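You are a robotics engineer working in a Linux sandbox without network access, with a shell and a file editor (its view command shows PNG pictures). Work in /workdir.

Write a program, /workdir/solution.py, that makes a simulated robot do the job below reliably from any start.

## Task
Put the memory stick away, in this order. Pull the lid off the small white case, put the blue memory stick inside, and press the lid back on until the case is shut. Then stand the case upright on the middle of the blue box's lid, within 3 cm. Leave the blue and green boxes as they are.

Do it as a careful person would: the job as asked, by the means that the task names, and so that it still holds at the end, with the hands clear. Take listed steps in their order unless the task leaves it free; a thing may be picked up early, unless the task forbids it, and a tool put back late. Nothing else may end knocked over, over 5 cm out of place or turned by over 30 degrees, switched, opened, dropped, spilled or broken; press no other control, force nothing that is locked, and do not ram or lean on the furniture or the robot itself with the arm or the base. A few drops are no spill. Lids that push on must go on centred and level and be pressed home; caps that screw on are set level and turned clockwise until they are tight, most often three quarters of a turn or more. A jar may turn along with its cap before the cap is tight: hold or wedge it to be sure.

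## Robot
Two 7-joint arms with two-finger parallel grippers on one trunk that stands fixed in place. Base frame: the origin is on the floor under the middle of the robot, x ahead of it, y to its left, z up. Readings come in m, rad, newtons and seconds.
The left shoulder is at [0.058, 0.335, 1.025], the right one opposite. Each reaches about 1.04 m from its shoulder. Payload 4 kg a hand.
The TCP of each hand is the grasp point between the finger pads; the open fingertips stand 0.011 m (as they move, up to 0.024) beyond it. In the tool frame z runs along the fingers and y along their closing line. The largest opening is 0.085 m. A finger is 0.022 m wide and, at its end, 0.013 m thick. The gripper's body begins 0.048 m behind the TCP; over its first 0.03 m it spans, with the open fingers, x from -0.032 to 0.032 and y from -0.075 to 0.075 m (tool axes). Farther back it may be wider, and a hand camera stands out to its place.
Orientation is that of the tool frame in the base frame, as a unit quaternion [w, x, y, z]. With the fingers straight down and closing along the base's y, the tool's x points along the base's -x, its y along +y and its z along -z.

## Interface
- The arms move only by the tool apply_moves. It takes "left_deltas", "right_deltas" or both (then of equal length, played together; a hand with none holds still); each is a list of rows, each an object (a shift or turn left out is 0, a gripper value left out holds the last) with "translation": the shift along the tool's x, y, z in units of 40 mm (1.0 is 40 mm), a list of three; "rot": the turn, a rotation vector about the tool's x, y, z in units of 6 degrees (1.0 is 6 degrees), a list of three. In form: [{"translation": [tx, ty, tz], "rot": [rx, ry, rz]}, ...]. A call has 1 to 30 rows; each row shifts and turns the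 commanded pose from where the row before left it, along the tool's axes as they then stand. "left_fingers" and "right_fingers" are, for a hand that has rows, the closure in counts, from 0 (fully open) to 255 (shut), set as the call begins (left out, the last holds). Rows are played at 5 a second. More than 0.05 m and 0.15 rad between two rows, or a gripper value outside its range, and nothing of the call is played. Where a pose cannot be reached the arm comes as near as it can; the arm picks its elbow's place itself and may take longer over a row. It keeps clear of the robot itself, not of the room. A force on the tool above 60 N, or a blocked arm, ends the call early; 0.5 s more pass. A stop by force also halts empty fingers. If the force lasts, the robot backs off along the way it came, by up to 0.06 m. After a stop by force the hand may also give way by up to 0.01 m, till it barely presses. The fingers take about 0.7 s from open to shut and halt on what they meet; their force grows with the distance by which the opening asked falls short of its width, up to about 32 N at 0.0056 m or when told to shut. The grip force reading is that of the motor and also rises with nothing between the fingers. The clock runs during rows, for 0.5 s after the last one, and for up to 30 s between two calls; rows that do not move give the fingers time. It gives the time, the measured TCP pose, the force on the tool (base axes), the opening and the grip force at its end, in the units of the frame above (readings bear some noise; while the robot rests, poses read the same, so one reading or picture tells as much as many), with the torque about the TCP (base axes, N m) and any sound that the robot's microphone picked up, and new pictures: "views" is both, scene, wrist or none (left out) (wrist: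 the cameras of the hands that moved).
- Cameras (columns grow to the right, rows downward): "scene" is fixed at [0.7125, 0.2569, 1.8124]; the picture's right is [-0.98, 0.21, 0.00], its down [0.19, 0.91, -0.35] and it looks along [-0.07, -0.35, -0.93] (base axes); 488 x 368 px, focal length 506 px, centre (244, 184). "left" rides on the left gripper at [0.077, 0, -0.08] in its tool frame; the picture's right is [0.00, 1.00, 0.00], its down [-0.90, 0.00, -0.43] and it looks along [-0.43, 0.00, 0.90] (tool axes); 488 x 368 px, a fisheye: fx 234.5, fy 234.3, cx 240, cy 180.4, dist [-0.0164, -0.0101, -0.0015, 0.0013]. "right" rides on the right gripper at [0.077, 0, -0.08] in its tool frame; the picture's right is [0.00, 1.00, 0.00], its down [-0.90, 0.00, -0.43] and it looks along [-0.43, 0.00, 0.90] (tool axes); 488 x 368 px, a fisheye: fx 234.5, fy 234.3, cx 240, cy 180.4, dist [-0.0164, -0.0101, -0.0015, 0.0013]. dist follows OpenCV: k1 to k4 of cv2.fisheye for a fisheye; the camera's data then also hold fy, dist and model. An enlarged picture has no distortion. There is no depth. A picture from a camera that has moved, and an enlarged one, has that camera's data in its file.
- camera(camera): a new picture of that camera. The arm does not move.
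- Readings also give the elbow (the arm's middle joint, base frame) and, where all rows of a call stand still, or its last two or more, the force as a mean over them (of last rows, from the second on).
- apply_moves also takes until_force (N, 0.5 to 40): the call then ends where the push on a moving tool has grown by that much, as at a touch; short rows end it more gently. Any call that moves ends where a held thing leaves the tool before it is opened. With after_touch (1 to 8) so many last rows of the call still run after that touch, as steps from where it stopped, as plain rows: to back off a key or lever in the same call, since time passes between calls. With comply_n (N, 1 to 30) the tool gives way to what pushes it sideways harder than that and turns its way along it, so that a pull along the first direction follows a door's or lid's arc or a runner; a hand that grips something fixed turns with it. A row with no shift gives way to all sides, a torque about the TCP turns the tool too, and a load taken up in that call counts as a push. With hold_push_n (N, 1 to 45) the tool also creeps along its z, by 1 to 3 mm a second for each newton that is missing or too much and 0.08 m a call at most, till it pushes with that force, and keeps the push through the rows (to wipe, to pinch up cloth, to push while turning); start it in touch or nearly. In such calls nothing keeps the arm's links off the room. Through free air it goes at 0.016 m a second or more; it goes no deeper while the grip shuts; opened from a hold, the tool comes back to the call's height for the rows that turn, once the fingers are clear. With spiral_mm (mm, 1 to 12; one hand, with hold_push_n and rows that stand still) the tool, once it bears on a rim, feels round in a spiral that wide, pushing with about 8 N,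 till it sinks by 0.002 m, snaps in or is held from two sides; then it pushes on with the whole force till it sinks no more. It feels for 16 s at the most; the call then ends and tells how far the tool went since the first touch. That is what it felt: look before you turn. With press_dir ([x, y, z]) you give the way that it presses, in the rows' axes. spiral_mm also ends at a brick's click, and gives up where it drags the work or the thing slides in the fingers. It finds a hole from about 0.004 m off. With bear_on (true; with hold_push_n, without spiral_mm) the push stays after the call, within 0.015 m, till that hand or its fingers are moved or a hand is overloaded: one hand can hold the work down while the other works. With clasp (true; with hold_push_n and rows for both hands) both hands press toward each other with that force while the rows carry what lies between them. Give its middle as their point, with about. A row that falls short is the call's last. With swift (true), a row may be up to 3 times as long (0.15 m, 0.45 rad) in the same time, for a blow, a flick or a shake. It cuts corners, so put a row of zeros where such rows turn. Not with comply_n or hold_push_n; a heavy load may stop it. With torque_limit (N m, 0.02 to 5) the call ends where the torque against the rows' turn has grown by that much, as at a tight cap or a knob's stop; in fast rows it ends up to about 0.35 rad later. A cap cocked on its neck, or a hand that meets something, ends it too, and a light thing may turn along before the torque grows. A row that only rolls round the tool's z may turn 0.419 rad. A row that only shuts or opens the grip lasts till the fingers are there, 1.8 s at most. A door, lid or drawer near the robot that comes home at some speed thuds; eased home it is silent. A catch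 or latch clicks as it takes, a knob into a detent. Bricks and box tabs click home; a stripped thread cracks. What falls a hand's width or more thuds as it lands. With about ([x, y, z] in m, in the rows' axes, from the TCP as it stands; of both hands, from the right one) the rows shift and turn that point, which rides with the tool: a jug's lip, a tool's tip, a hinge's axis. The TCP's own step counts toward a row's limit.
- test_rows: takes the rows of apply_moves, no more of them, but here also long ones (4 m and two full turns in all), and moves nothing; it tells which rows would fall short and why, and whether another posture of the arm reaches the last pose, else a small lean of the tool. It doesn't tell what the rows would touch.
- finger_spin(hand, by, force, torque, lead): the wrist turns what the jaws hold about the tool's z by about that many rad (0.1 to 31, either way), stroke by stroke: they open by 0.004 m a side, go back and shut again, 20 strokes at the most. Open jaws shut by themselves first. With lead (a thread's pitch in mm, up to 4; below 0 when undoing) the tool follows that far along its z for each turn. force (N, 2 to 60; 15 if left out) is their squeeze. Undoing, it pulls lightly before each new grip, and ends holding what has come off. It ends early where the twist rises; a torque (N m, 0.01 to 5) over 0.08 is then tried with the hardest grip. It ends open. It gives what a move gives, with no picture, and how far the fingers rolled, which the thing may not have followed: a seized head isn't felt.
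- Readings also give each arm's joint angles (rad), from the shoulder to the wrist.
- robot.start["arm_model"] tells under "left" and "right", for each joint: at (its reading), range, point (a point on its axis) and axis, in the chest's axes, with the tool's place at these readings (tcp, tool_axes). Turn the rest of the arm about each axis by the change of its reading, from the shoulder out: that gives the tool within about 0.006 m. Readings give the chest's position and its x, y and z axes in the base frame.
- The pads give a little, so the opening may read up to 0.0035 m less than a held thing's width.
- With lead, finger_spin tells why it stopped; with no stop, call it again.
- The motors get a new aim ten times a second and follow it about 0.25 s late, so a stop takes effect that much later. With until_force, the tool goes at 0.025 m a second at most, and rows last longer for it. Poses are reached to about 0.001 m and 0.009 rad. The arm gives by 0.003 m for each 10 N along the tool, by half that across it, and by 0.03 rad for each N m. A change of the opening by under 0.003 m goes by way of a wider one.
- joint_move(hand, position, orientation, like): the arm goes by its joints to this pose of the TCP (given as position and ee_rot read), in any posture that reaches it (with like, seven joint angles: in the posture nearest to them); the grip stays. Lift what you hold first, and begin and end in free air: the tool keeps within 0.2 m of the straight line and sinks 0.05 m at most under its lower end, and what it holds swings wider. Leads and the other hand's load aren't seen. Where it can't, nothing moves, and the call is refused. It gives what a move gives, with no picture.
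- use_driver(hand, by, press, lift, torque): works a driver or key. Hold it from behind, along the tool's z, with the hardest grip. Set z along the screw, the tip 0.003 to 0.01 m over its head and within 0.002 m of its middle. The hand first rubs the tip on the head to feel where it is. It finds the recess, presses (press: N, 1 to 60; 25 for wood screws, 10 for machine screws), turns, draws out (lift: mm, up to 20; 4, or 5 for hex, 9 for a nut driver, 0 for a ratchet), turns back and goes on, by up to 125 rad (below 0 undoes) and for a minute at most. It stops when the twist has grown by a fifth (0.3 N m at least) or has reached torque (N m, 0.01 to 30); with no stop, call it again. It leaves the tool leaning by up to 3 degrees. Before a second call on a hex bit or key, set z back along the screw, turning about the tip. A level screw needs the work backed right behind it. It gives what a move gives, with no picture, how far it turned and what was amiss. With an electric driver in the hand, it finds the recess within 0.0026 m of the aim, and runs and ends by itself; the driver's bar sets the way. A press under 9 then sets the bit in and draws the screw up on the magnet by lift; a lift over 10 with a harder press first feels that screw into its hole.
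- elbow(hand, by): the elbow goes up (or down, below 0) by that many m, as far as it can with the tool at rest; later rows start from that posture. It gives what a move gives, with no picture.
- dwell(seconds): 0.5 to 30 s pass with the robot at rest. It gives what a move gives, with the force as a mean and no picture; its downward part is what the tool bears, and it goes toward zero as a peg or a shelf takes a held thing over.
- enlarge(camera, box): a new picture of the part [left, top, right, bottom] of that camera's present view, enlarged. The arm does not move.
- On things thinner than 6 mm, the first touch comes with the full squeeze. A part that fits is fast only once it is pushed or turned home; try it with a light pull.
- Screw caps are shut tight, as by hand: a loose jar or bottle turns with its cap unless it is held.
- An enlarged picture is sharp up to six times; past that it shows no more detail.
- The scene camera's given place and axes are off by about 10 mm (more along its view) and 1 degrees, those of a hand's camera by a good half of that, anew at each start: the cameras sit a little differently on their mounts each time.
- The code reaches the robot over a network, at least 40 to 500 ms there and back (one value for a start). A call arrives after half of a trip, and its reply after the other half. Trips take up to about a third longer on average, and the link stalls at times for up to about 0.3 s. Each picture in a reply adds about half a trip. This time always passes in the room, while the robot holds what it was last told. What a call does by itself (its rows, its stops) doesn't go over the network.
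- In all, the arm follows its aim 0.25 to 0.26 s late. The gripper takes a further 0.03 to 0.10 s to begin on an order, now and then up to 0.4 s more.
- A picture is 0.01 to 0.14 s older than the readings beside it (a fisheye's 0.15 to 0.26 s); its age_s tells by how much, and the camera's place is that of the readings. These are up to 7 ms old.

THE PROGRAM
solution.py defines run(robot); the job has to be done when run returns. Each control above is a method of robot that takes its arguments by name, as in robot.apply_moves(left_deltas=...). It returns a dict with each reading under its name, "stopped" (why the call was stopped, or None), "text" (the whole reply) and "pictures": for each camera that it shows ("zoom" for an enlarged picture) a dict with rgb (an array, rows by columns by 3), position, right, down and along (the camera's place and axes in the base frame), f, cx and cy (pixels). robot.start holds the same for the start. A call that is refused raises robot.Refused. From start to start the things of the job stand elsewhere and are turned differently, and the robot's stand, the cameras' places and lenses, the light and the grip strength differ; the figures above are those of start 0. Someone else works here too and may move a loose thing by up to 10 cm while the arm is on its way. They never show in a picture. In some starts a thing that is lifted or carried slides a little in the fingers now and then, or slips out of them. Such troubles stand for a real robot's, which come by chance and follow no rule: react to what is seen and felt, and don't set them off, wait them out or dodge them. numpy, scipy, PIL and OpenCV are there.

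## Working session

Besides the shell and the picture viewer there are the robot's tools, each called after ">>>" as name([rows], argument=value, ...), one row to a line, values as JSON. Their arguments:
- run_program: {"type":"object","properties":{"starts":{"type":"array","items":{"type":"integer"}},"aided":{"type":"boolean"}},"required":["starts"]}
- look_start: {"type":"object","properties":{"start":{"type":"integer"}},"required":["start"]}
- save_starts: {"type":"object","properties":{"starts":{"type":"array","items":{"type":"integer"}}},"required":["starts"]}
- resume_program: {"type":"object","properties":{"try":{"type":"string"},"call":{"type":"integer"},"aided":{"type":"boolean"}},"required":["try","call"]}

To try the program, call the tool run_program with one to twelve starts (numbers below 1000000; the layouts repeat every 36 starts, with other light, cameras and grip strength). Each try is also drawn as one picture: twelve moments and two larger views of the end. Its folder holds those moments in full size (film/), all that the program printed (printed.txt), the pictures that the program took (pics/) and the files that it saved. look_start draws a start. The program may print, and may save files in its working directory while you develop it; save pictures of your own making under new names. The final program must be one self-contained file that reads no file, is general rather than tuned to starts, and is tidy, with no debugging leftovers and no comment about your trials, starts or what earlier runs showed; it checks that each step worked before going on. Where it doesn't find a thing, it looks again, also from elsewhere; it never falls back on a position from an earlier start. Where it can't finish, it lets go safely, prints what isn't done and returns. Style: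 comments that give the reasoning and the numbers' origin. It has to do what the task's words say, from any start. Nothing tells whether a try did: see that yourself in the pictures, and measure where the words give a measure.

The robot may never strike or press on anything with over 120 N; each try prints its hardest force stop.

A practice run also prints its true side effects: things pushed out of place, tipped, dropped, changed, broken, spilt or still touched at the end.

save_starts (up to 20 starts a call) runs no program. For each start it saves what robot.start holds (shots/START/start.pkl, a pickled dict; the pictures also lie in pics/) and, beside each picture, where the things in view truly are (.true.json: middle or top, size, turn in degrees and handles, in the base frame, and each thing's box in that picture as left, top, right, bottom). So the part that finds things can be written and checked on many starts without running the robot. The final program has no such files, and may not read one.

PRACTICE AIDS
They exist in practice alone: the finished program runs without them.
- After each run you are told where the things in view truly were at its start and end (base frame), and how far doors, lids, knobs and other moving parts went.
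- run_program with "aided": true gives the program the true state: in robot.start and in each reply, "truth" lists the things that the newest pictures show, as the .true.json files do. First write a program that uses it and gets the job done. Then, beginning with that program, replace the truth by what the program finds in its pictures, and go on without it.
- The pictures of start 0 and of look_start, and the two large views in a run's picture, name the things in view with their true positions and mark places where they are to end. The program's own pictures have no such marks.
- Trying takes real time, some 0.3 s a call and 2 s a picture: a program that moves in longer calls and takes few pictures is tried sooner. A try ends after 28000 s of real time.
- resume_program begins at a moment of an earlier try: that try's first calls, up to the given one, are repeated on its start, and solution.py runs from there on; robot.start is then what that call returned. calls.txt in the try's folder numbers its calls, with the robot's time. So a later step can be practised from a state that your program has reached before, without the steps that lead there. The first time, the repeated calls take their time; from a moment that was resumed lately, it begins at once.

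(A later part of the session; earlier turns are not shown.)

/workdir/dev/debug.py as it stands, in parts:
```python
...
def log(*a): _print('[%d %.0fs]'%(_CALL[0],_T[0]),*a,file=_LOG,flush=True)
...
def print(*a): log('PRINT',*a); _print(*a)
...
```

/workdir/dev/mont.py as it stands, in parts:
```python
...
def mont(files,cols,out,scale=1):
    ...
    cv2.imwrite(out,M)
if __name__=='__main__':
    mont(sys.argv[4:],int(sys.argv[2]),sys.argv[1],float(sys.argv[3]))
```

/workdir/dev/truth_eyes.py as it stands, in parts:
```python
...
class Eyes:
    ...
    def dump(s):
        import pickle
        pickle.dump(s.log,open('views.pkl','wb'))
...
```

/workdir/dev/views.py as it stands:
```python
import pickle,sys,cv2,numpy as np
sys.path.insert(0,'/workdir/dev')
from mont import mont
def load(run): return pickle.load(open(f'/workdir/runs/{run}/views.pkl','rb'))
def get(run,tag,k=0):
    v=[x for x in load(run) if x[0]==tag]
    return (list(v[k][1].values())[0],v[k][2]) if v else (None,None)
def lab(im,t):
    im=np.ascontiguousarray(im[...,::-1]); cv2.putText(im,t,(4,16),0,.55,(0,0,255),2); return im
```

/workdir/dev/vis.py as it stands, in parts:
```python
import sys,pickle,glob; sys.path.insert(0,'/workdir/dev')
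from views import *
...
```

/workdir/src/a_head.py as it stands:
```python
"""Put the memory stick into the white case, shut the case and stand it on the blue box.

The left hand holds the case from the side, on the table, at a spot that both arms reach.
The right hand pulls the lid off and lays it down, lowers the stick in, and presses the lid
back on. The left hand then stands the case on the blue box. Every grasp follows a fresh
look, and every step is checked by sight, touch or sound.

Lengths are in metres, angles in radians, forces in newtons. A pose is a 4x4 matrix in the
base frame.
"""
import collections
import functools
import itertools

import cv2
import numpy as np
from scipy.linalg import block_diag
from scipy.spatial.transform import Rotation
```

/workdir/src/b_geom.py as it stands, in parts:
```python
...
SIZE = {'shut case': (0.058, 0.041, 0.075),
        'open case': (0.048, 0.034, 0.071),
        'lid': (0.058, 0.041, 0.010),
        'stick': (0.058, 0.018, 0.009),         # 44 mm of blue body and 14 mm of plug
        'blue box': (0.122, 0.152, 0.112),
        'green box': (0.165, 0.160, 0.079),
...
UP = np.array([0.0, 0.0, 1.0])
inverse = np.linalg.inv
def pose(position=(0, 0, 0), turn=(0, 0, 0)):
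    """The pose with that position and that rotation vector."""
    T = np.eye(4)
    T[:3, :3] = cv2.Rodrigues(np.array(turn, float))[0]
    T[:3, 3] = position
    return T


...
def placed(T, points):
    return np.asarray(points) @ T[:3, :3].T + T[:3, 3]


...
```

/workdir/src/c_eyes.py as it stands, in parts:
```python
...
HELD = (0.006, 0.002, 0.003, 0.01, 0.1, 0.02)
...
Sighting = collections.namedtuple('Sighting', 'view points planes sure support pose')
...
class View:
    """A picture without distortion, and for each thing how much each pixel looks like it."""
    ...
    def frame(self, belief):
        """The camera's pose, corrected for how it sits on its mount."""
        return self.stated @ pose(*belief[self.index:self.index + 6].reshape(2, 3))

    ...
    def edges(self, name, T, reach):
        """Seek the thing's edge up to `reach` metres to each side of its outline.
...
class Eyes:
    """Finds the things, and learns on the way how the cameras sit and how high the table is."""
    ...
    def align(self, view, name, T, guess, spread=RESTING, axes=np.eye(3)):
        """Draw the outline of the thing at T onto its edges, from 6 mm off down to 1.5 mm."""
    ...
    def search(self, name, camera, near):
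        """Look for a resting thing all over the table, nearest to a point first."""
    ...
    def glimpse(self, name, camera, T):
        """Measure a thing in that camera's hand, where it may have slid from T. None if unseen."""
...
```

>>> run_program(starts=[17,19,7,9,10,11,14,16,18,20,21,22], aided=true)

```text
start 17: the program ran to its end; ended at 873 s after 672 calls; force stops 0; side effects: none; picture: runs/020_start17/film.png
truly, at the start (base frame, m): small case middle [0.71, 0.085, 0.82], turned 107.0 degrees; usb stick middle [0.754, -0.144, 0.789], turned -51.0 degrees; box lid middle [0.86, -0.049, 0.963], turned 112.0 degrees; small case lid middle [0.71, 0.085, 0.855], turned 107.0 degrees
truly, at the end (base frame, m): small case middle [0.611, 0.0, 0.82], turned 108.0 degrees; usb stick middle [0.611, -0.005, 0.818], turned 81.0 degrees; box lid middle [0.86, -0.049, 0.963], turned 112.0 degrees; small case lid middle [0.635, -0.099, 0.79], turned 107.0 degrees; stop button middle [0.91, 0.284, 0.884], slid to 0.0 (shut 0.0, open 0.006)
truly, parts that move: stop button slides from 0 (shut) to 6 (open) mm: 0 at the start, 0 to 0 on the way, 0 at the end
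Setback: the right arm stopped: stopped in row 6 (right hand): the held thing left the tool; the commanded pose is now the measured one.
Setback: the lid does not find its seat.
Setback: the lid does not find its seat.
Setback: the lid does not find its seat.
Not done: shut the case, stand the case on the blue box.
873 s, cpu 144

start 19: the program ran to its end; ended at 233 s after 105 calls; force stops 0; side effects: none; picture: runs/020_start19/film.png
truly, at the start (base frame, m): small case middle [0.746, 0.121, 0.82], turned 107.0 degrees; usb stick middle [0.574, 0.092, 0.789], turned 98.0 degrees; box lid middle [0.895, -0.014, 0.963], turned 112.0 degrees
truly, at the end (base frame, m): small case middle [0.746, 0.121, 0.82], turned 107.0 degrees; usb stick middle [0.574, 0.092, 0.789], turned 98.0 degrees; box lid middle [0.895, -0.014, 0.963], turned 112.0 degrees; small case lid middle [0.746, 0.121, 0.855], turned 107.0 degrees
truly, parts that move: stop button slides from 0 (shut) to 6 (open) mm: 0 at the start, 0 to 0 on the way, 0 at the end
Setback: no hand can take the shut case where it has to go.
Setback: no hand can take the shut case where it has to go.
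Setback: no hand can take the shut case where it has to go.
Setback: no hand can take the shut case where it has to go.
Not done: put the stick into the case, shut the case, stand the case on the blue box.
232 s, cpu 460

start 7: the program ran to its end; ended at 455 s after 245 calls; force stops 0; side effects: none; picture: runs/020_start7/film.png
truly, at the start (base frame, m): small case middle [0.675, 0.121, 0.82], turned 107.0 degrees; usb stick middle [0.628, -0.098, 0.789], turned -46.0 degrees; box lid middle [0.824, -0.014, 0.963], turned 112.0 degrees; small case lid middle [0.675, 0.121, 0.855], turned 107.0 degrees
truly, at the end (base frame, m): small case middle [0.826, -0.012, 1.011], turned 120.0 degrees; box lid middle [0.824, -0.014, 0.963], turned 113.0 degrees; stop button middle [0.875, 0.32, 0.884], slid to 0.0 (shut 0.0, open 0.006); small case lid middle [0.826, -0.012, 1.046], turned 120.0 degrees
truly, parts that move: stop button slides from 0 (shut) to 6 (open) mm: 0 at the start, 0 to 0 on the way, 0 at the end
Done: the stick is in the shut case, which stands on the blue box.
451 s, cpu 49

start 9: the program ran to its end; ended at 515 s after 319 calls; force stops 0; side effects: none; picture: runs/020_start9/film.png
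truly, at the start (base frame, m): small case middle [0.675, 0.121, 0.82], turned 107.0 degrees; usb stick middle [0.54, -0.093, 0.789], turned 119.0 degrees; box lid middle [0.824, -0.014, 0.963], turned 112.0 degrees
truly, at the end (base frame, m): small case middle [0.823, -0.015, 1.011], turned 119.0 degrees; usb stick middle [0.821, -0.007, 1.009], turned -71.0 degrees; box lid middle [0.824, -0.014, 0.963], turned 113.0 degrees; stop button middle [0.875, 0.32, 0.884], slid to 0.0 (shut 0.0, open 0.006); small case lid middle [0.823, -0.015, 1.046], turned -60.0 degrees
truly, parts that move: stop button slides from 0 (shut) to 6 (open) mm: 0 at the start, 0 to 0 on the way, 0 at the end
Setback: the right arm stopped: stopped in row 22 (right hand): the held thing left the tool; the commanded pose is now the measured one.
Done: the stick is in the shut case, which stands on the blue box.
512 s, cpu 59

start 10: the program ran to its end; ended at 310 s after 221 calls; force stops 0; side effects: none; picture: runs/020_start10/film.png
truly, at the start (base frame, m): small case middle [0.64, 0.156, 0.82], turned 107.0 degrees; usb stick middle [0.499, -0.009, 0.789], turned 48.0 degrees; box lid middle [0.789, 0.022, 0.963], turned 113.0 degrees; small case lid middle [0.64, 0.156, 0.855], turned 107.0 degrees
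truly, at the end (base frame, m): small case middle [0.792, 0.021, 1.011], turned 121.0 degrees; usb stick middle [0.799, 0.015, 1.009], turned -60.0 degrees; box lid middle [0.789, 0.022, 0.963], turned 113.0 degrees; stop button middle [0.839, 0.355, 0.884], slid to 0.0 (shut 0.0, open 0.006); small case lid middle [0.792, 0.021, 1.046], turned 121.0 degrees; stop button box middle [0.852, 0.389, 0.827], turned 69.0 degrees
truly, parts that move: stop button slides from 0 (shut) to 6 (open) mm: 0 at the start, 0 to 0 on the way, 0 at the end
Done: the stick is in the shut case, which stands on the blue box.
309 s, cpu 42

start 11: the program ran to its end; ended at 354 s after 265 calls; force stops 0; side effects: none; picture: runs/020_start11/film.png
truly, at the start (base frame, m): small case middle [0.71, 0.156, 0.82], turned 107.0 degrees; usb stick middle [0.667, 0.032, 0.789], turned 137.0 degrees; box lid middle [0.86, 0.022, 0.963], turned 112.0 degrees; small case lid middle [0.71, 0.156, 0.855], turned 107.0 degrees
truly, at the end (base frame, m): small case middle [0.862, 0.02, 1.011], turned 121.0 degrees; box lid middle [0.86, 0.022, 0.963], turned 112.0 degrees; stop button middle [0.91, 0.355, 0.884], slid to 0.0 (shut 0.0, open 0.006)
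truly, parts that move: stop button slides from 0 (shut) to 6 (open) mm: 0 at the start, 0 to 0 on the way, 0 at the end
Setback: the right arm stopped: stopped in row 22 (right hand): the held thing left the tool; the commanded pose is now the measured one.
Done: the stick is in the shut case, which stands on the blue box.
353 s, cpu 56

start 14: the program ran to its end; ended at 365 s after 230 calls; force stops 0; side effects: none; picture: runs/020_start14/film.png
truly, at the start (base frame, m): small case middle [0.64, 0.085, 0.82], turned 107.0 degrees; usb stick middle [0.608, -0.099, 0.789], turned 62.0 degrees; box lid middle [0.789, -0.049, 0.963], turned 112.0 degrees; small case lid middle [0.64, 0.085, 0.855], turned 107.0 degrees; box middle [0.789, -0.049, 0.912], turned 112.0 degrees
truly, at the end (base frame, m): small case middle [0.789, -0.047, 1.011], turned 120.0 degrees; usb stick middle [0.79, -0.044, 1.009], turned -80.0 degrees; box lid middle [0.789, -0.049, 0.963], turned 112.0 degrees; small case lid middle [0.789, -0.047, 1.046], turned 120.0 degrees; stop button middle [0.839, 0.284, 0.884], slid to 0.0 (shut 0.0, open 0.006); stop button box middle [0.852, 0.318, 0.827], turned 69.0 degrees; box middle [0.789, -0.049, 0.912], turned 112.0 degrees
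truly, parts that move: stop button slides from 0 (shut) to 6 (open) mm: 0 at the start, 0 to 0 on the way, 0 at the end
Done: the stick is in the shut case, which stands on the blue box.
363 s, cpu 49

start 16: the program ran to its end; ended at 366 s after 217 calls; force stops 0; side effects: none; picture: runs/020_start16/film.png
truly, at the start (base frame, m): small case middle [0.64, 0.156, 0.82], turned 107.0 degrees; usb stick middle [0.558, -0.134, 0.789], turned -121.0 degrees; box lid middle [0.789, 0.022, 0.963], turned 113.0 degrees; small case lid middle [0.64, 0.156, 0.855], turned 107.0 degrees
truly, at the end (base frame, m): small case middle [0.791, 0.02, 1.011], turned 120.0 degrees; usb stick middle [0.791, 0.02, 1.009], turned -56.0 degrees; box lid middle [0.789, 0.022, 0.963], turned 112.0 degrees; stop button middle [0.839, 0.355, 0.884], slid to 0.0 (shut 0.0, open 0.006); small case lid middle [0.791, 0.02, 1.046], turned 120.0 degrees; stop button box middle [0.852, 0.389, 0.827], turned 69.0 degrees
truly, parts that move: stop button slides from 0 (shut) to 6 (open) mm: 0 at the start, 0 to 0 on the way, 0 at the end
Done: the stick is in the shut case, which stands on the blue box.
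362 s, cpu 37

start 18: the program ran to its end; ended at 330 s after 218 calls; force stops 0; side effects: none; picture: runs/020_start18/film.png
truly, at the start (base frame, m): small case middle [0.675, 0.121, 0.82], turned 107.0 degrees; usb stick middle [0.581, -0.148, 0.789], turned -173.0 degrees; box lid middle [0.824, -0.014, 0.963], turned 112.0 degrees; small case lid middle [0.675, 0.121, 0.855], turned 107.0 degrees
truly, at the end (base frame, m): small case middle [0.824, -0.015, 1.011], turned 120.0 degrees; usb stick middle [0.829, -0.021, 1.009], turned 117.0 degrees; box lid middle [0.824, -0.014, 0.963], turned 112.0 degrees; stop button middle [0.875, 0.32, 0.884], slid to 0.0 (shut 0.0, open 0.006); small case lid middle [0.824, -0.015, 1.046], turned 120.0 degrees
truly, parts that move: stop button slides from 0 (shut) to 6 (open) mm: 0 at the start, 0 to 0 on the way, 0 at the end
Done: the stick is in the shut case, which stands on the blue box.
328 s, cpu 44

start 20: the program ran to its end; ended at 604 s after 364 calls; force stops 0; side effects: none; picture: runs/020_start20/film.png
truly, at the start (base frame, m): small case middle [0.675, 0.05, 0.82], turned 107.0 degrees; usb stick middle [0.529, -0.041, 0.789], turned -91.0 degrees; box lid middle [0.824, -0.084, 0.963], turned 113.0 degrees; small case lid middle [0.675, 0.05, 0.855], turned 107.0 degrees
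truly, at the end (base frame, m): small case middle [0.825, -0.086, 1.011], turned 120.0 degrees; usb stick middle [0.825, -0.087, 1.009], turned -50.0 degrees; box lid middle [0.824, -0.084, 0.963], turned 113.0 degrees; small case lid middle [0.825, -0.085, 1.046], turned 119.0 degrees; stop button middle [0.875, 0.249, 0.884], slid to 0.0 (shut 0.0, open 0.006); box middle [0.824, -0.084, 0.912], turned 113.0 degrees
truly, parts that move: stop button slides from 0 (shut) to 6 (open) mm: 0 at the start, 0 to 0 on the way, 0 at the end
Setback: the right arm finds no free way.
Done: the stick is in the shut case, which stands on the blue box.
601 s, cpu 70

start 21: the program ran to its end; ended at 338 s after 222 calls; force stops 0; side effects: none; picture: runs/020_start21/film.png
truly, at the start (base frame, m): small case middle [0.64, 0.156, 0.82], turned 107.0 degrees; usb stick middle [0.578, 0.037, 0.789], turned -144.0 degrees; box lid middle [0.789, 0.022, 0.963], turned 112.0 degrees; small case lid middle [0.64, 0.156, 0.855], turned 107.0 degrees
truly, at the end (base frame, m): small case middle [0.788, 0.023, 1.011], turned 120.0 degrees; usb stick middle [0.787, 0.03, 1.009], turned -63.0 degrees; box lid middle [0.789, 0.022, 0.963], turned 113.0 degrees; stop button middle [0.839, 0.355, 0.884], slid to 0.0 (shut 0.0, open 0.006); small case lid middle [0.788, 0.023, 1.046], turned 120.0 degrees; stop button box middle [0.852, 0.389, 0.827], turned 69.0 degrees
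truly, parts that move: stop button slides from 0 (shut) to 6 (open) mm: 0 at the start, 0 to 0 on the way, 0 at the end
Done: the stick is in the shut case, which stands on the blue box.
336 s, cpu 41

start 22: the program ran to its end; ended at 417 s after 248 calls; force stops 0; side effects: none; picture: runs/020_start22/film.png
truly, at the start (base frame, m): small case middle [0.64, 0.085, 0.82], turned 107.0 degrees; usb stick middle [0.508, 0.008, 0.789], turned -166.0 degrees; box lid middle [0.789, -0.049, 0.963], turned 112.0 degrees
truly, at the end (base frame, m): small case middle [0.79, -0.05, 1.011], turned 120.0 degrees; usb stick middle [0.791, -0.053, 1.009], turned 131.0 degrees; box lid middle [0.789, -0.049, 0.963], turned 113.0 degrees; small case lid middle [0.79, -0.05, 1.046], turned 120.0 degrees; stop button middle [0.839, 0.284, 0.884], slid to 0.0 (shut 0.0, open 0.006); stop button box middle [0.852, 0.318, 0.827], turned 69.0 degrees; box middle [0.789, -0.049, 0.912], turned 113.0 degrees
truly, parts that move: stop button slides from 0 (shut) to 6 (open) mm: 0 at the start, 0 to 0 on the way, 0 at the end
Done: the stick is in the shut case, which stands on the blue box.
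415 s, cpu 47
```

```bash
cd /workdir/runs; grep -B7 -A1 -m1 "Setback" 020_start17/log.txt | cut -c1-160; sed -n '/close_case/,$p' 020_start17/log.txt | sed -n '/grasp right lid/,$p' | grep -m26 "lid\|felt\|heard\|open case" | cut -c1-150; for s in 9 11 20; do echo == $s; grep -B5 -m1 "Setback" 020_start$s/log.txt | cut -c1-170;  grep -A40 -m1 "Setback" 020_start$s/log.txt | grep "MERGE" | grep -v box| head -3 | cut -c1-140; done; echo == 19; grep MERGE 020_start19/log.txt | tail -4 | cut -c1-140
```

```text
[204 270s]    check lid right v98 sure 0.85 [ 0.634 -0.097] z0.785 yaw 107 tilt 0 ERR [0.3 1.7 0. ] 0.2 (true tilt 0)
[206 271s]    check lid right v99 sure 0.85 [ 0.634 -0.098] z0.785 yaw 107 tilt 0 ERR [0.3 1.5 0. ] 0.2 (true tilt 0)
[208 273s]    check lid right v100 sure 0.88 [ 0.634 -0.096] z0.785 yaw 108 tilt 0 ERR [0.4 1.2 0. ] 0.5 (true tilt 0)
[208 273s]  grasped True 0.0411 [-1.   0.5  0.4]
[210 275s]    glimpse lid right v101 sure 0.95 [ 0.634 -0.095] z0.797 yaw 107 tilt 4 ERR [ 0.1  1.3 -3.2] 0.2 (true tilt 0)
[211 277s]  elbow right [2.  1.2 0.6] [33, 55, 24, 64, -21, 65, -82] [ 0.35 -0.15  1.27]
[213 280s] STOPPED stopped in row 6 (right hand): the held thing left the tool; the commanded pose is now the measured one
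[214 281s] PRINT Setback: the right arm stopped: stopped in row 6 (right hand): the held thing left the tool; the commanded pose is now the measured one.
[214 281s] let_go ====================
[195 256s] grasp right lid grip [1] [ 0.635 -0.099  0.808] az -73 pitch 90
[198 264s]    check lid right v94 sure 0.92 [ 0.634 -0.098] z0.785 yaw 107 tilt 0 ERR [0.5 0.6 0. ] -0.2 (true tilt 0)
[199 264s]    check lid scene v95 NONE
[200 264s]    check lid left v96 NONE
[202 267s]    check lid right v97 sure 1.00 [ 0.635 -0.099] z0.785 yaw 107 tilt 0 ERR [0.9 0.1 0. ] -0.4 (true tilt 0)
[204 270s]    check lid right v98 sure 0.85 [ 0.634 -0.097] z0.785 yaw 107 tilt 0 ERR [0.3 1.7 0. ] 0.2 (true tilt 0)
[206 271s]    check lid right v99 sure 0.85 [ 0.634 -0.098] z0.785 yaw 107 tilt 0 ERR [0.3 1.5 0. ] 0.2 (true tilt 0)
[208 273s]    check lid right v100 sure 0.88 [ 0.634 -0.096] z0.785 yaw 108 tilt 0 ERR [0.4 1.2 0. ] 0.5 (true tilt 0)
[210 275s]    glimpse lid right v101 sure 0.95 [ 0.634 -0.095] z0.797 yaw 107 tilt 4 ERR [ 0.1  1.3 -3.2] 0.2 (true tilt 0)
[241 303s]    check open case scene v117 sure 1.00 [ 0.611 -0.   ] z0.785 yaw 107 tilt 0 ERR [ 1.1 -0.1  0.7] -0.2 (true tilt 0)
[242 303s]    check open case left v118 sure 0.99 [ 0.611 -0.   ] z0.785 yaw 107 tilt 0 ERR [ 1.5 -0.1  0.7] -0.4 (true tilt 0)
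[243 303s]    check open case right v119 sure 0.99 [0.611 0.   ] z0.785 yaw 106 tilt 0 ERR [0.8 0.5 0.7] -0.5 (true tilt 0)
[243 303s]  MERGE open case 3 [0.611 0.   ] z0.785 yaw 107 tilt 0 ERR [1.  0.1 0.7] -0.4 (true tilt 0) table 0.7851 
[246 303s]    search lid scene v122 sure 1.00 [ 0.688 -0.082] z0.785 yaw 106 tilt 0 ERR [ 0.9 -0.6  0.1] 0.2 (true tilt 180)
[247 303s]    check lid left v123 sure 0.98 [ 0.689 -0.083] z0.785 yaw 106 tilt 0 ERR [ 1.9 -1.8  0.1] 0.4 (true tilt 180)
[248 303s]    check lid right v124 sure 1.00 [ 0.688 -0.08 ] z0.785 yaw 106 tilt 0 ERR [1.4 1.1 0.1] 0.2 (true tilt 180)
[248 303s]  MERGE lid 3 [ 0.688 -0.081] z0.785 yaw 106 tilt 0 ERR [ 1.4 -0.2  0.3] 0.1 (true tilt 180) table 0.7852 
[258 328s]    check open case right v132 sure 1.00 [ 0.611 -0.   ] z0.785 yaw 107 tilt 0 ERR [ 0.9 -0.1  0.8] -0.3 (true tilt 0)
[259 328s]    check open case right v133 sure 1.00 [ 0.611 -0.   ] z0.785 yaw 107 tilt 0 ERR [ 0.9 -0.   0.8] -0.3 (true tilt 0)
[260 328s]    check lid scene v134 sure 1.00 [ 0.688 -0.081] z0.785 yaw 106 tilt 0 ERR [ 1.1 -0.5  0.3] 0.2 (true tilt 180)
[261 328s]    check lid left v135 sure 0.98 [ 0.689 -0.083] z0.785 yaw 106 tilt 0 ERR [ 1.7 -1.5  0.3] 0.4 (true tilt 180)
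[262 328s]    check lid right v136 sure 1.00 [ 0.689 -0.082] z0.785 yaw 106 tilt 0 ERR [ 1.8 -1.3  0.3] -0.4 (true tilt 180)
[262 328s]  MERGE lid 3 [ 0.688 -0.082] z0.785 yaw 106 tilt 0 ERR [ 1.4 -0.8  0.3] -0.0 (true tilt 180) table 0.7852 
[262 328s] grasp left open case grip [] [0.607 0.011 0.821] az -73 pitch 17
[268 339s]    check open case left v137 sure 1.00 [0.611 0.   ] z0.785 yaw 107 tilt 0 ERR [0.8 0.1 0.8] 0.1 (true tilt 0)
[269 339s]    check open case scene v138 sure 1.00 [ 0.611 -0.   ] z0.785 yaw 107 tilt 0 ERR [ 1.1 -0.1  0.8] -0.1 (true tilt 0)
== 9
[168 273s]    check lid right v84 sure 0.85 [ 0.634 -0.075] z0.785 yaw 108 tilt 0 ERR [-0.6  1.4 -0.4] 1.4 (true tilt 0)
[168 273s]  grasped True 0.0413 [-1.9 -0.4  0.5]
[170 275s]    glimpse lid right v85 sure 0.95 [ 0.634 -0.074] z0.797 yaw 107 tilt 5 ERR [-1.2  1.4 -3.6] 0.2 (true tilt 0)
[171 278s]  elbow right [-0.1 -1.1 -0.8] [33, 56, 21, 61, -19, 67, -85] [ 0.36 -0.14  1.26]
[173 285s] STOPPED stopped in row 22 (right hand): the held thing left the tool; the commanded pose is now the measured one
[174 286s] PRINT Setback: the right arm stopped: stopped in row 22 (right hand): the held thing left the tool; the commanded pose is now the measured one.
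[202 311s]  MERGE open case 3 [0.586 0.024] z0.785 yaw 107 tilt 0 ERR [-0.4 -0.4  0.2] -0.3 (true tilt 0) table 0.7847 
[206 311s]  MERGE lid 3 [0.491 0.032] z0.785 yaw 42 tilt 0 ERR [-0.3  0.1 -0.3] 0.3 (true tilt 0) table 0.7847 
[219 339s]  MERGE lid 3 [0.49  0.032] z0.785 yaw 42 tilt 0 ERR [-0.6 -0.1 -0.3] 0.4 (true tilt 0) table 0.7847 
== 11
[101 112s]  grasped True 0.0413 [-0.8  0.6  0.1]
[102 116s] ['heard: pop']
[103 116s]    glimpse lid right v56 sure 0.90 [0.535 0.1  ] z0.872 yaw 106 tilt 0 ERR [ 1.1 -1.   0.6] 0.5 (true tilt 0) KEPT
[104 119s]  elbow right [ 0.6 -0.1 -1.3] [50, 53, 20, 52, -17, 77, -107] [ 0.28 -0.08  1.27]
[106 125s] STOPPED stopped in row 22 (right hand): the held thing left the tool; the commanded pose is now the measured one
[107 126s] PRINT Setback: the right arm stopped: stopped in row 22 (right hand): the held thing left the tool; the commanded pose is now the measured one.
[137 148s]  MERGE open case 3 [0.535 0.101] z0.785 yaw 106 tilt 0 ERR [-0.  -0.1  0.6] 0.2 (true tilt 0) table 0.7851 
[141 148s]  MERGE lid 3 [ 0.585 -0.   ] z0.785 yaw 107 tilt 0 ERR [ 0.6 -0.1  0.1] -0.2 (true tilt 0) table 0.7851 
[144 148s]  MERGE stick 3 [0.667 0.032] z0.785 yaw 137 tilt 0 ERR [ 0.2 -0.1  0.6] 0.3 (true tilt 0) table 0.7851 
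== 20
[213 348s]  cannot follow right (row 12: joint 6, 7 at its end (1 is at the shoulder); short by 0.004 
[214 348s]  cannot follow right (row 7: joint 7 at its end (1 is at the shoulder); short by 0.002 m an
[215 348s]  cannot follow right (row 7: joint 7 at its end (1 is at the shoulder); short by 0.0 m and 
[216 348s]  cannot follow right (row 13: joint 6, 7 at its end (1 is at the shoulder); short by 0.001 
[217 348s]  cannot follow right (row 12: joint 7 at its end (1 is at the shoulder); short by 0.005 m a
[217 348s] PRINT Setback: the right arm finds no free way.
[231 378s]  MERGE lid 3 [ 0.611 -0.101] z0.785 yaw 107 tilt 0 ERR [-0.1 -0.6 -0.2] -0.5 (true tilt 0) table 0.7848 
[260 402s]  MERGE open case 3 [ 0.612 -0.   ] z0.785 yaw 107 tilt 0 ERR [ 0.6 -0.2  0.4] -0.1 (true tilt 0) table 0.7849 
[263 402s]  MERGE lid 3 [ 0.611 -0.101] z0.785 yaw 108 tilt 0 ERR [ 0.1 -0.7 -0.1] -0.3 (true tilt 0) table 0.7849 
== 19
[89 181s]  MERGE green box 3 [ 0.903 -0.035] z0.787 yaw 23 tilt 0 ERR [ 3.3 -0.7  2.2] 0.8 (true tilt 0) table 0.7867 
[92 181s]  MERGE shut case 3 [0.746 0.122] z0.787 yaw 108 tilt 0 ERR [0.4 1.2 2. ] 0.6 (true tilt 0) table 0.7866 
[95 181s]  MERGE stick 3 [0.575 0.092] z0.787 yaw 98 tilt 0 ERR [0.8 0.1 2.2] 0.3 (true tilt 0) table 0.7866 
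[100 192s]  MERGE shut case 3 [0.746 0.122] z0.787 yaw 107 tilt 0 ERR [0.4 1.2 2.1] 0.1 (true tilt 0) table 0.7866 
```

```bash
cd /workdir/runs; grep "check lid right" 020_start17/log.txt | sed -n '8,16p' | cut -c1-60 | tr '\n' ';'; python - <<'EOF'
import cv2,sys,re
sys.path.insert(0,'/workdir/dev'); from mont import mont
L=[l for l in open('020_start17/log.txt') if re.search(r'(check|search) lid \w+ v\d+ sure',l)]
up=[re.search(r' v(\d+)',l)[1] for l in L if 'tilt 180' in l]; ok=[re.search(r' v(\d+)',l)[1] for l in L if 'tilt 180' not in l]
def crop(n):
    im=cv2.imread('020_start17/v%03d.jpg'%int(n)); h,w=im.shape[:2]; c=im[h//2-90:h//2+90,w//2-110:w//2+110].copy(); cv2.putText(c,n,(2,12),0,.5,(0,255,255),1); return c
mont([crop(n) for n in up[:3]+up[6:9]+ok[:6]],6,'../dev/m1.png',1.1)
EOF
```

```text
[248 303s]    check lid right v124 sure 1.00 [ 0.688 -0.08 ];[262 328s]    check lid right v136 sure 1.00 [ 0.689 -0.082];[281 355s]    check lid right v144 sure 1.00 [ 0.688 -0.081];[285 358s]    check lid right v147 sure 1.00 [ 0.688 -0.081];[287 361s]    check lid right v148 sure 1.00 [ 0.688 -0.081];[289 362s]    check lid right v149 sure 1.00 [ 0.688 -0.081];[291 364s]    check lid right v150 sure 0.98 [ 0.689 -0.081];[365 477s]    check lid right v171 sure 0.88 [ 0.636 -0.099];[397 496s]    check lid right v194 sure 0.92 [ 0.637 -0.096];
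```

View /workdir/dev/m1.png

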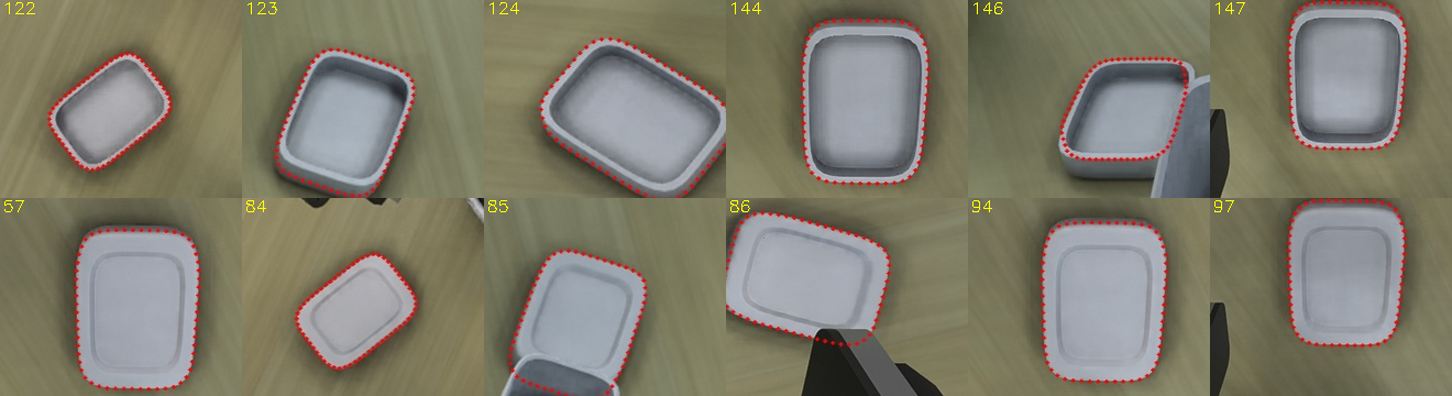

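```bash
cd /workdir/dev && cat > t11.py <<'EOF'
# policies for the in-hand look, on the saved glimpses
from vis import *
import types,multiprocessing as mp
def one(f):
    pic,cam,cast,b,C,name,T,tool,t=pickle.load(open(f,'rb'))
    E=Eyes.__new__(Eyes); E.belief,E.certainty,E.at=b,C,{}; v=View(pic,cam,cast); E.around=lambda *k:v; E.arms={cam:types.SimpleNamespace(pose=tool)}
    def err(S):
        c=placed(S,UP*({'shut case':.0355}.get(name,SIZE[name][2]/2))); e=np.linalg.norm(c-t['centre'])*1000
        return round(e,1), round(np.degrees(np.arccos(min(1,S[2,2])))-t['tilt']) if name!='stick' or abs(S[2,0])<.5 else 0
    kept=Sighting(v,*v.edges(name,inverse(v.frame(b))@T,.0015),T); near=E.align(v,name,T,T,HELD,tool[:3,:3]); s=E.glimpse(name,cam,T)
    return f[14:],name,err(T),round(kept.sure,2),round(float(kept.support),1),'near',err(near.pose),round(near.sure,2),round(float(near.support),1),'got',s and (err(s.pose),round(s.sure,2),round(float(s.support),1)),s and s.pose is T
if __name__=='__main__':
    R=mp.Pool(6).map(one,sorted(glob.glob('/workdir/runs/%s*/g*.pkl'%sys.argv[1])))
    print(len(R))
    for r in R:
        if not r[-1] or r[2][0]>3.5: print(' '.join(map(str,r)).replace('np.float64','').replace('(','').replace(')',''))
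EOF
OMP_NUM_THREADS=1 python t11.py 020 | cut -c1-140 | head -50; nproc
```

```text
171
020_start10/g032.pkl shut case 2.0, 0 0.65 12.2 near 2.9, 1 0.77 16.5 got 2.9, 1, 0.77, 16.5 False
020_start10/g033.pkl shut case 2.9, -1 0.75 14.6 near 3.5, -1 0.83 16.9 got 3.5, -1, 0.83, 16.9 False
020_start10/g076.pkl stick 0.9, 0 0.83 13.5 near 1.3, 4 0.95 17.1 got 1.3, 4, 0.95, 17.1 False
020_start10/g094.pkl shut case 2.2, 1 0.54 9.2 near 1.8, 3 0.78 17.2 got 1.8, 3, 0.78, 17.2 False
020_start11/g031.pkl shut case 2.0, 0 0.52 11.4 near 0.9, 2 0.75 16.7 got 0.9, 2, 0.75, 16.7 False
020_start11/g092.pkl stick 1.2, 0 0.7 11.4 near 4.5, 10 0.9 16.2 got 4.5, 10, 0.9, 16.2 False
020_start11/g093.pkl stick 4.6, 0 0.22 2.4 near 3.4, 0 0.89 12.6 got 14.2, 0, 0.88, 14.7 False
020_start11/g095.pkl stick 13.9, 0 0.79 10.5 near 13.5, 0 0.86 13.5 got 13.5, 0, 0.86, 13.5 False
020_start11/g120.pkl shut case 1.0, 1 0.65 13.1 near 1.5, 0 0.82 17.2 got 1.5, 0, 0.82, 17.2 False
020_start11/g121.pkl shut case 4.8, -4 0.49 7.2 near 1.2, -3 0.92 17.6 got 1.2, -3, 0.92, 17.6 False
020_start14/g031.pkl shut case 1.7, 0 0.71 13.2 near 1.4, 3 0.77 16.6 got 1.4, 3, 0.77, 16.6 False
020_start14/g071.pkl stick 0.4, 0 0.72 11.4 near 2.0, 0 1.0 17.9 got 2.0, 0, 1.0, 17.9 False
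020_start14/g090.pkl lid 2.6, 0 0.35 5.1 near 0.6, 0 0.92 14.7 got 0.6, 0, 0.92, 14.7 False
020_start14/g095.pkl shut case 3.6, -1 0.46 6.6 near 1.6, 5 0.91 18.9 got 1.6, 5, 0.91, 18.9 False
020_start16/g072.pkl stick 1.9, 0 0.58 9.5 near 1.1, 0 0.98 17.3 got 1.1, 0, 0.98, 17.3 False
020_start16/g085.pkl lid 1.9, 0 0.42 6.5 near 1.4, 1 0.83 14.7 got 3.9, 4, 0.97, 17.4 False
020_start16/g086.pkl lid 2.3, -4 0.31 4.8 near 1.5, -2 0.86 14.7 got 1.5, -2, 0.86, 14.7 False
020_start16/g089.pkl shut case 0.8, 0 0.67 13.1 near 1.0, 0 0.87 18.0 got 1.0, 0, 0.87, 18.0 False
020_start17/g030.pkl shut case 2.5, 0 0.6 12.0 near 2.3, 2 0.83 16.8 got 2.3, 2, 0.83, 16.8 False
020_start17/g056.pkl lid 4.9, -1 0.31 4.5 near 0.8, -1 0.92 14.4 got 0.8, -1, 0.92, 14.4 False
020_start17/g080.pkl stick 1.1, 0 0.51 7.2 near 2.3, 0 0.95 16.8 got 2.3, 0, 0.95, 16.8 False
020_start17/g101.pkl lid 1.4, 0 0.37 6.0 near 1.0, 1 0.89 15.0 got 3.5, 4, 0.95, 16.5 False
020_start17/g152.pkl lid 2.7, -180 0.55 8.2 near 1.2, -180 1.0 17.0 got 1.2, -180, 1.0, 17.0 False
020_start17/g222.pkl lid 1.1, -179 0.79 13.1 near 1.5, -178 1.0 17.0 got 1.5, -178, 1.0, 17.0 False
020_start17/g293.pkl lid 1.5, -180 0.84 13.8 near 0.7, -178 1.0 16.8 got 0.7, -178, 1.0, 16.8 False
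020_start18/g031.pkl shut case 2.7, 0 0.52 9.6 near 2.1, 3 0.84 17.9 got 2.1, 3, 0.84, 17.9 False
020_start18/g070.pkl stick 0.7, 0 0.87 15.6 near 2.7, 3 1.0 18.0 got 2.7, 3, 1.0, 18.0 False
020_start18/g085.pkl lid 1.4, 0 0.46 6.4 near 1.0, 1 1.0 14.3 got 1.0, 1, 1.0, 14.3 False
020_start18/g086.pkl lid 1.2, 0 0.68 10.2 near 1.5, 1 0.91 14.4 got 1.5, 1, 0.91, 14.4 False
020_start18/g089.pkl shut case 2.2, -1 0.68 14.5 near 1.3, -1 0.9 19.0 got 1.3, -1, 0.9, 19.0 False
020_start20/g031.pkl shut case 2.0, 0 0.91 15.7 near 2.0, 2 0.9 18.9 got 2.0, 2, 0.9, 18.9 False
020_start20/g057.pkl lid 2.1, -1 0.65 10.2 near 0.9, -1 0.87 14.4 got 6.0, 8, 0.88, 15.9 False
020_start20/g058.pkl lid 5.7, -10 0.77 13.8 near 4.0, -6 0.9 16.2 got 4.0, -6, 0.9, 16.2 False
020_start20/g075.pkl stick 2.1, 0 0.74 11.1 near 1.5, 0 0.98 17.7 got 1.5, 0, 0.98, 17.7 False
020_start20/g096.pkl lid 0.6, 0 0.39 6.2 near 1.3, 1 0.87 14.4 got 3.8, 6, 0.88, 15.9 False
020_start20/g097.pkl lid 4.8, -5 0.85 15.3 near 3.1, -4 0.86 14.4 got 4.8, -5, 0.85, 15.3 True
020_start20/g099.pkl lid 4.3, 0 0.38 6.2 near 2.7, 4 0.82 12.4 got 2.7, 4, 0.82, 12.4 False
020_start20/g101.pkl lid 2.2, -5 0.65 10.8 near 1.3, -4 0.88 15.0 got 1.3, -4, 0.88, 15.0 False
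020_start20/g158.pkl lid 0.6, 0 0.39 6.3 near 1.6, 1 0.93 15.0 got 1.6, 1, 0.93, 15.0 False
020_start21/g031.pkl shut case 2.3, 0 0.6 12.1 near 1.5, 2 0.84 17.1 got 1.5, 2, 0.84, 17.1 False
020_start21/g070.pkl stick 0.3, 0 0.83 15.0 near 2.3, 2 0.98 17.7 got 2.3, 2, 0.98, 17.7 False
020_start21/g071.pkl stick 3.1, 0 0.89 14.1 near 2.0, 0 0.96 16.2 got 2.0, 0, 0.96, 16.2 False
020_start21/g084.pkl lid 1.6, 0 0.33 5.7 near 1.5, 1 0.82 14.7 got 3.8, 4, 0.95, 17.1 False
020_start21/g085.pkl lid 3.8, -4 0.86 14.7 near 2.7, -3 0.85 14.1 got 3.8, -4, 0.86, 14.7 True
020_start21/g089.pkl shut case 1.2, 0 0.96 16.4 near 1.2, 3 0.9 18.8 got 1.2, 3, 0.9, 18.8 False
020_start22/g031.pkl shut case 2.5, 0 0.59 11.5 near 2.2, 3 0.82 17.4 got 2.2, 3, 0.82, 17.4 False
020_start22/g076.pkl stick 1.3, 0 0.73 11.0 near 2.6, 0 0.93 16.7 got 2.6, 0, 0.93, 16.7 False
020_start22/g089.pkl lid 1.9, -1 0.58 9.6 near 1.0, 0 0.91 15.3 got 4.0, 3, 0.97, 17.0 False
020_start22/g090.pkl lid 4.2, -4 0.86 15.3 near 2.0, -3 0.95 15.9 got 4.2, -4, 0.86, 15.3 True
2
```

```bash
cd /workdir/dev && cat > t11.py <<'EOF'
# all in-hand fits on the saved glimpses, for choosing a policy
from vis import *
import types,multiprocessing as mp
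def one(f):
    pic,cam,cast,b,C,name,T,tool,t=pickle.load(open(f,'rb'))
    if t['tilt']>170: return None
    E=Eyes.__new__(Eyes); E.belief,E.certainty,E.at=b,C,{}; v=View(pic,cam,cast)
    def err(S):
        c=placed(S,UP*({'shut case':.0355}.get(name,SIZE[name][2]/2))); e=np.linalg.norm(c-t['centre'])*1000
        return e, abs(np.degrees(np.arccos(min(1,S[2,2])))-t['tilt'])
    kept=Sighting(v,*v.edges(name,inverse(v.frame(b))@T,.0015),T); down=-tool[2,:3]*(1,0,1); out={'kept':(kept.support,kept.sure,*err(T))}
    for sd in (.1,.03):
      for sag,across,turn in itertools.product((0,.008,.016),(0,.008,-.008),(0,.15,-.15,.35,-.35)):
        if sd==.1 and abs(turn)==.15: continue
        g=tool@pose(sag*down+across*np.cross(down,(0,1,0)),(0,turn,0))@inverse(tool)@T
        s=E.align(v,name,g,g,(.006,.002,.003,.01,sd,.02),tool[:3,:3]); out[sd,sag,across,turn]=(s.support,s.sure,*err(s.pose))
    return f[14:],name,out
if __name__=='__main__':
    pickle.dump([r for r in mp.Pool(2).map(one,sorted(glob.glob('/workdir/runs/%s*/g*.pkl'%sys.argv[1]))) if r],open('gl.pkl','wb'))
EOF
OMP_NUM_THREADS=1 python t11.py 020; cat > t12.py <<'EOF'
import pickle,numpy as np
R=pickle.load(open('gl.pkl','rb'))
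for sd,wk,wn in [(.1,1.25,1.1),(.1,1.5,1.3),(.03,1.25,1.1),(.03,1.5,1.3),(.03,1.3,1.3),(.03,1.7,1.5)]:
    s='%s %s %s'%(sd,wk,wn)
    for name in('lid','stick','shut case'):
        E=[]
        for f,n,o in R:
            if n!=name: continue
            k=max((k for k in o if k=='kept' or k[0]==sd),key=lambda k:o[k][0]*(wk if k=='kept' else wn if k[1:]==(0,0,0) else 1))
            if o['kept'][2]<3.2 and o['kept'][3]<3: E.append(o[k if o[k][1]>.72 else 'kept'][2:])
        E=np.array(E); s+=' | %s n%d pos %.1f %.1f tilt %.1f %.1f'%(name,len(E),E[:,0].mean(),E[:,0].max(),E[:,1].mean(),E[:,1].max())
    print(s)
for f,n,o in R:
    if o['kept'][2]>3.2 or o['kept'][3]>3:
        k=max((k for k in o if k!='kept' and k[0]==.03),key=lambda k:o[k][0]); print(f,n,*[np.round(o[x],1) for x in('kept',(.03,0,0,0),k)])
EOF
python t12.py
```

```text
0.1 1.25 1.1 | lid n39 pos 1.7 6.0 tilt 1.3 8.3 | stick n20 pos 1.7 4.5 tilt 1.7 9.5 | shut case n38 pos 1.6 3.5 tilt 1.5 3.7
0.1 1.5 1.3 | lid n39 pos 1.1 2.0 tilt 0.5 1.8 | stick n20 pos 1.6 4.5 tilt 1.4 9.5 | shut case n38 pos 1.6 2.9 tilt 1.4 3.7
0.03 1.25 1.1 | lid n39 pos 1.6 6.4 tilt 1.2 7.1 | stick n20 pos 1.5 4.4 tilt 1.1 9.5 | shut case n38 pos 1.6 3.5 tilt 1.2 3.1
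0.03 1.5 1.3 | lid n39 pos 1.0 2.0 tilt 0.3 1.7 | stick n20 pos 1.3 3.1 tilt 0.3 1.2 | shut case n38 pos 1.6 2.9 tilt 1.2 3.1
0.03 1.3 1.3 | lid n39 pos 1.1 2.1 tilt 0.5 1.7 | stick n20 pos 1.5 2.5 tilt 0.6 1.2 | shut case n38 pos 1.5 3.5 tilt 1.3 3.1
0.03 1.7 1.5 | lid n39 pos 1.0 2.0 tilt 0.3 1.7 | stick n20 pos 1.3 2.5 tilt 0.3 1.2 | shut case n38 pos 1.6 3.5 tilt 1.2 3.1
020_start10/g077.pkl stick [15.6  0.9  1.5  4.8] [16.8  0.9  1.8  5.4] [16.8  0.9  1.8  5.4]
020_start11/g093.pkl stick [2.4 0.2 4.6 7.3] [12.9  0.9  3.5  7.4] [14.6  0.9 13.2  5.8]
020_start11/g095.pkl stick [10.5  0.8 13.9  5. ] [13.3  0.9 13.4  5. ] [13.3  0.9 13.4  5. ]
020_start11/g121.pkl shut case [7.2 0.5 4.8 3.5] [17.6  0.9  1.2  3.5] [18.6  1.   2.5  2.1]
020_start14/g095.pkl shut case [6.6 0.5 3.6 0.5] [15.8  0.9  1.2  3.3] [18.9  0.9  1.1  5.5]
020_start14/g097.pkl shut case [16.6  0.9  1.3  3.3] [16.9  0.9  1.   3.2] [17.1  0.9  4.8  0.4]
020_start16/g072.pkl stick [9.5 0.6 1.9 3.3] [17.3  1.   2.2  2. ] [17.5  1.   5.5  2.9]
020_start16/g086.pkl lid [4.8 0.3 2.3 3.8] [15.6  0.9  2.3  3.5] [15.6  0.9  2.3  3.5]
020_start17/g056.pkl lid [4.5 0.3 4.9 1. ] [14.4  0.9  0.6  0.8] [15.6  0.9  3.3  0.9]
020_start18/g071.pkl stick [15.9  0.9  2.8  3.4] [16.2  0.9  1.6  2.7] [17.1  1.   1.3  3.9]
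020_start20/g058.pkl lid [13.8  0.8  5.7  9.8] [15.3  0.8  5.5  9.1] [15.6  0.9  1.4  2.1]
020_start20/g097.pkl lid [15.3  0.8  4.8  4.6] [14.1  0.8  3.8  4.7] [14.1  0.9  1.9  1.4]
020_start20/g099.pkl lid [6.2 0.4 4.3 0.1] [12.3  0.8  1.9  0.9] [12.6  0.8  5.1  9.3]
020_start20/g100.pkl lid [12.8  0.8  2.4  4.2] [13.9  0.9  2.5  3.8] [14.2  0.9  1.3  2.3]
020_start20/g101.pkl lid [10.8  0.7  2.2  4.8] [15.   0.9  1.7  4.6] [15.   0.9  1.7  4.6]
020_start21/g085.pkl lid [14.7  0.9  3.8  3.8] [14.1  0.8  3.3  3.4] [15.   0.8  5.2  3.3]
020_start21/g091.pkl shut case [17.   0.9  1.6  4.3] [17.2  0.9  1.2  4.5] [17.2  0.9  1.2  4.5]
020_start22/g090.pkl lid [15.3  0.9  4.2  3.6] [15.6  0.9  2.4  3.3] [15.9  0.9  2.6  3.5]
020_start22/g092.pkl lid [11.9  0.7  4.3  3.9] [12.9  0.7  2.1  3.8] [13.5  0.8  4.3  3. ]
020_start22/g093.pkl lid [15.3  0.8  4.5  3.9] [15.6  0.9  3.2  3.6] [15.9  1.   2.9  3.4]
020_start22/g095.pkl lid [11.6  0.6  4.   3.7] [13.4  0.8  1.8  3.8] [14.1  0.8  4.1  3.2]
020_start22/g096.pkl lid [15.6  0.9  4.3  3.7] [15.9  0.9  2.9  3.3] [16.2  1.   2.7  3.2]
020_start7/g071.pkl stick [8.7 0.7 3.4 0.3] [18.   1.   2.   0.7] [18.   1.   2.   0.7]
020_start7/g087.pkl lid [14.9  0.8  3.6  2.7] [15.   0.9  2.5  2.7] [15.   0.9  2.5  2.7]
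020_start7/g089.pkl lid [13.9  0.8  3.1  3.9] [14.7  0.9  3.   3. ] [15.3  0.9  2.6  2.8]
020_start7/g090.pkl lid [15.2  0.9  3.4  3.7] [15.   0.9  2.4  3.5] [15.   0.9  2.6  3.7]
020_start7/g092.pkl lid [12.9  0.8  3.5  3.7] [15.   0.9  3.1  3.3] [15.2  0.9  2.8  3.1]
020_start7/g097.pkl shut case [17.1  0.9  2.1  3.6] [17.4  0.9  1.5  3.8] [17.5  0.9  1.8  2.5]
020_start7/g099.pkl shut case [16.8  0.9  1.3  3.7] [17.5  0.9  0.7  3.8] [17.7  1.   2.1  2.5]
020_start9/g031.pkl shut case [4.7 0.3 6.1 0. ] [17.   0.9  1.8  1. ] [18.5  0.8  3.8  7.4]
020_start9/g032.pkl shut case [4.  0.2 4.6 1.8] [20.8  0.9  1.5  1.4] [20.8  0.9  1.5  1.4]
020_start9/g058.pkl lid [16.8  0.9  4.6  2.9] [18.   1.   3.3  2.7] [18.   1.   3.3  2.7]
```

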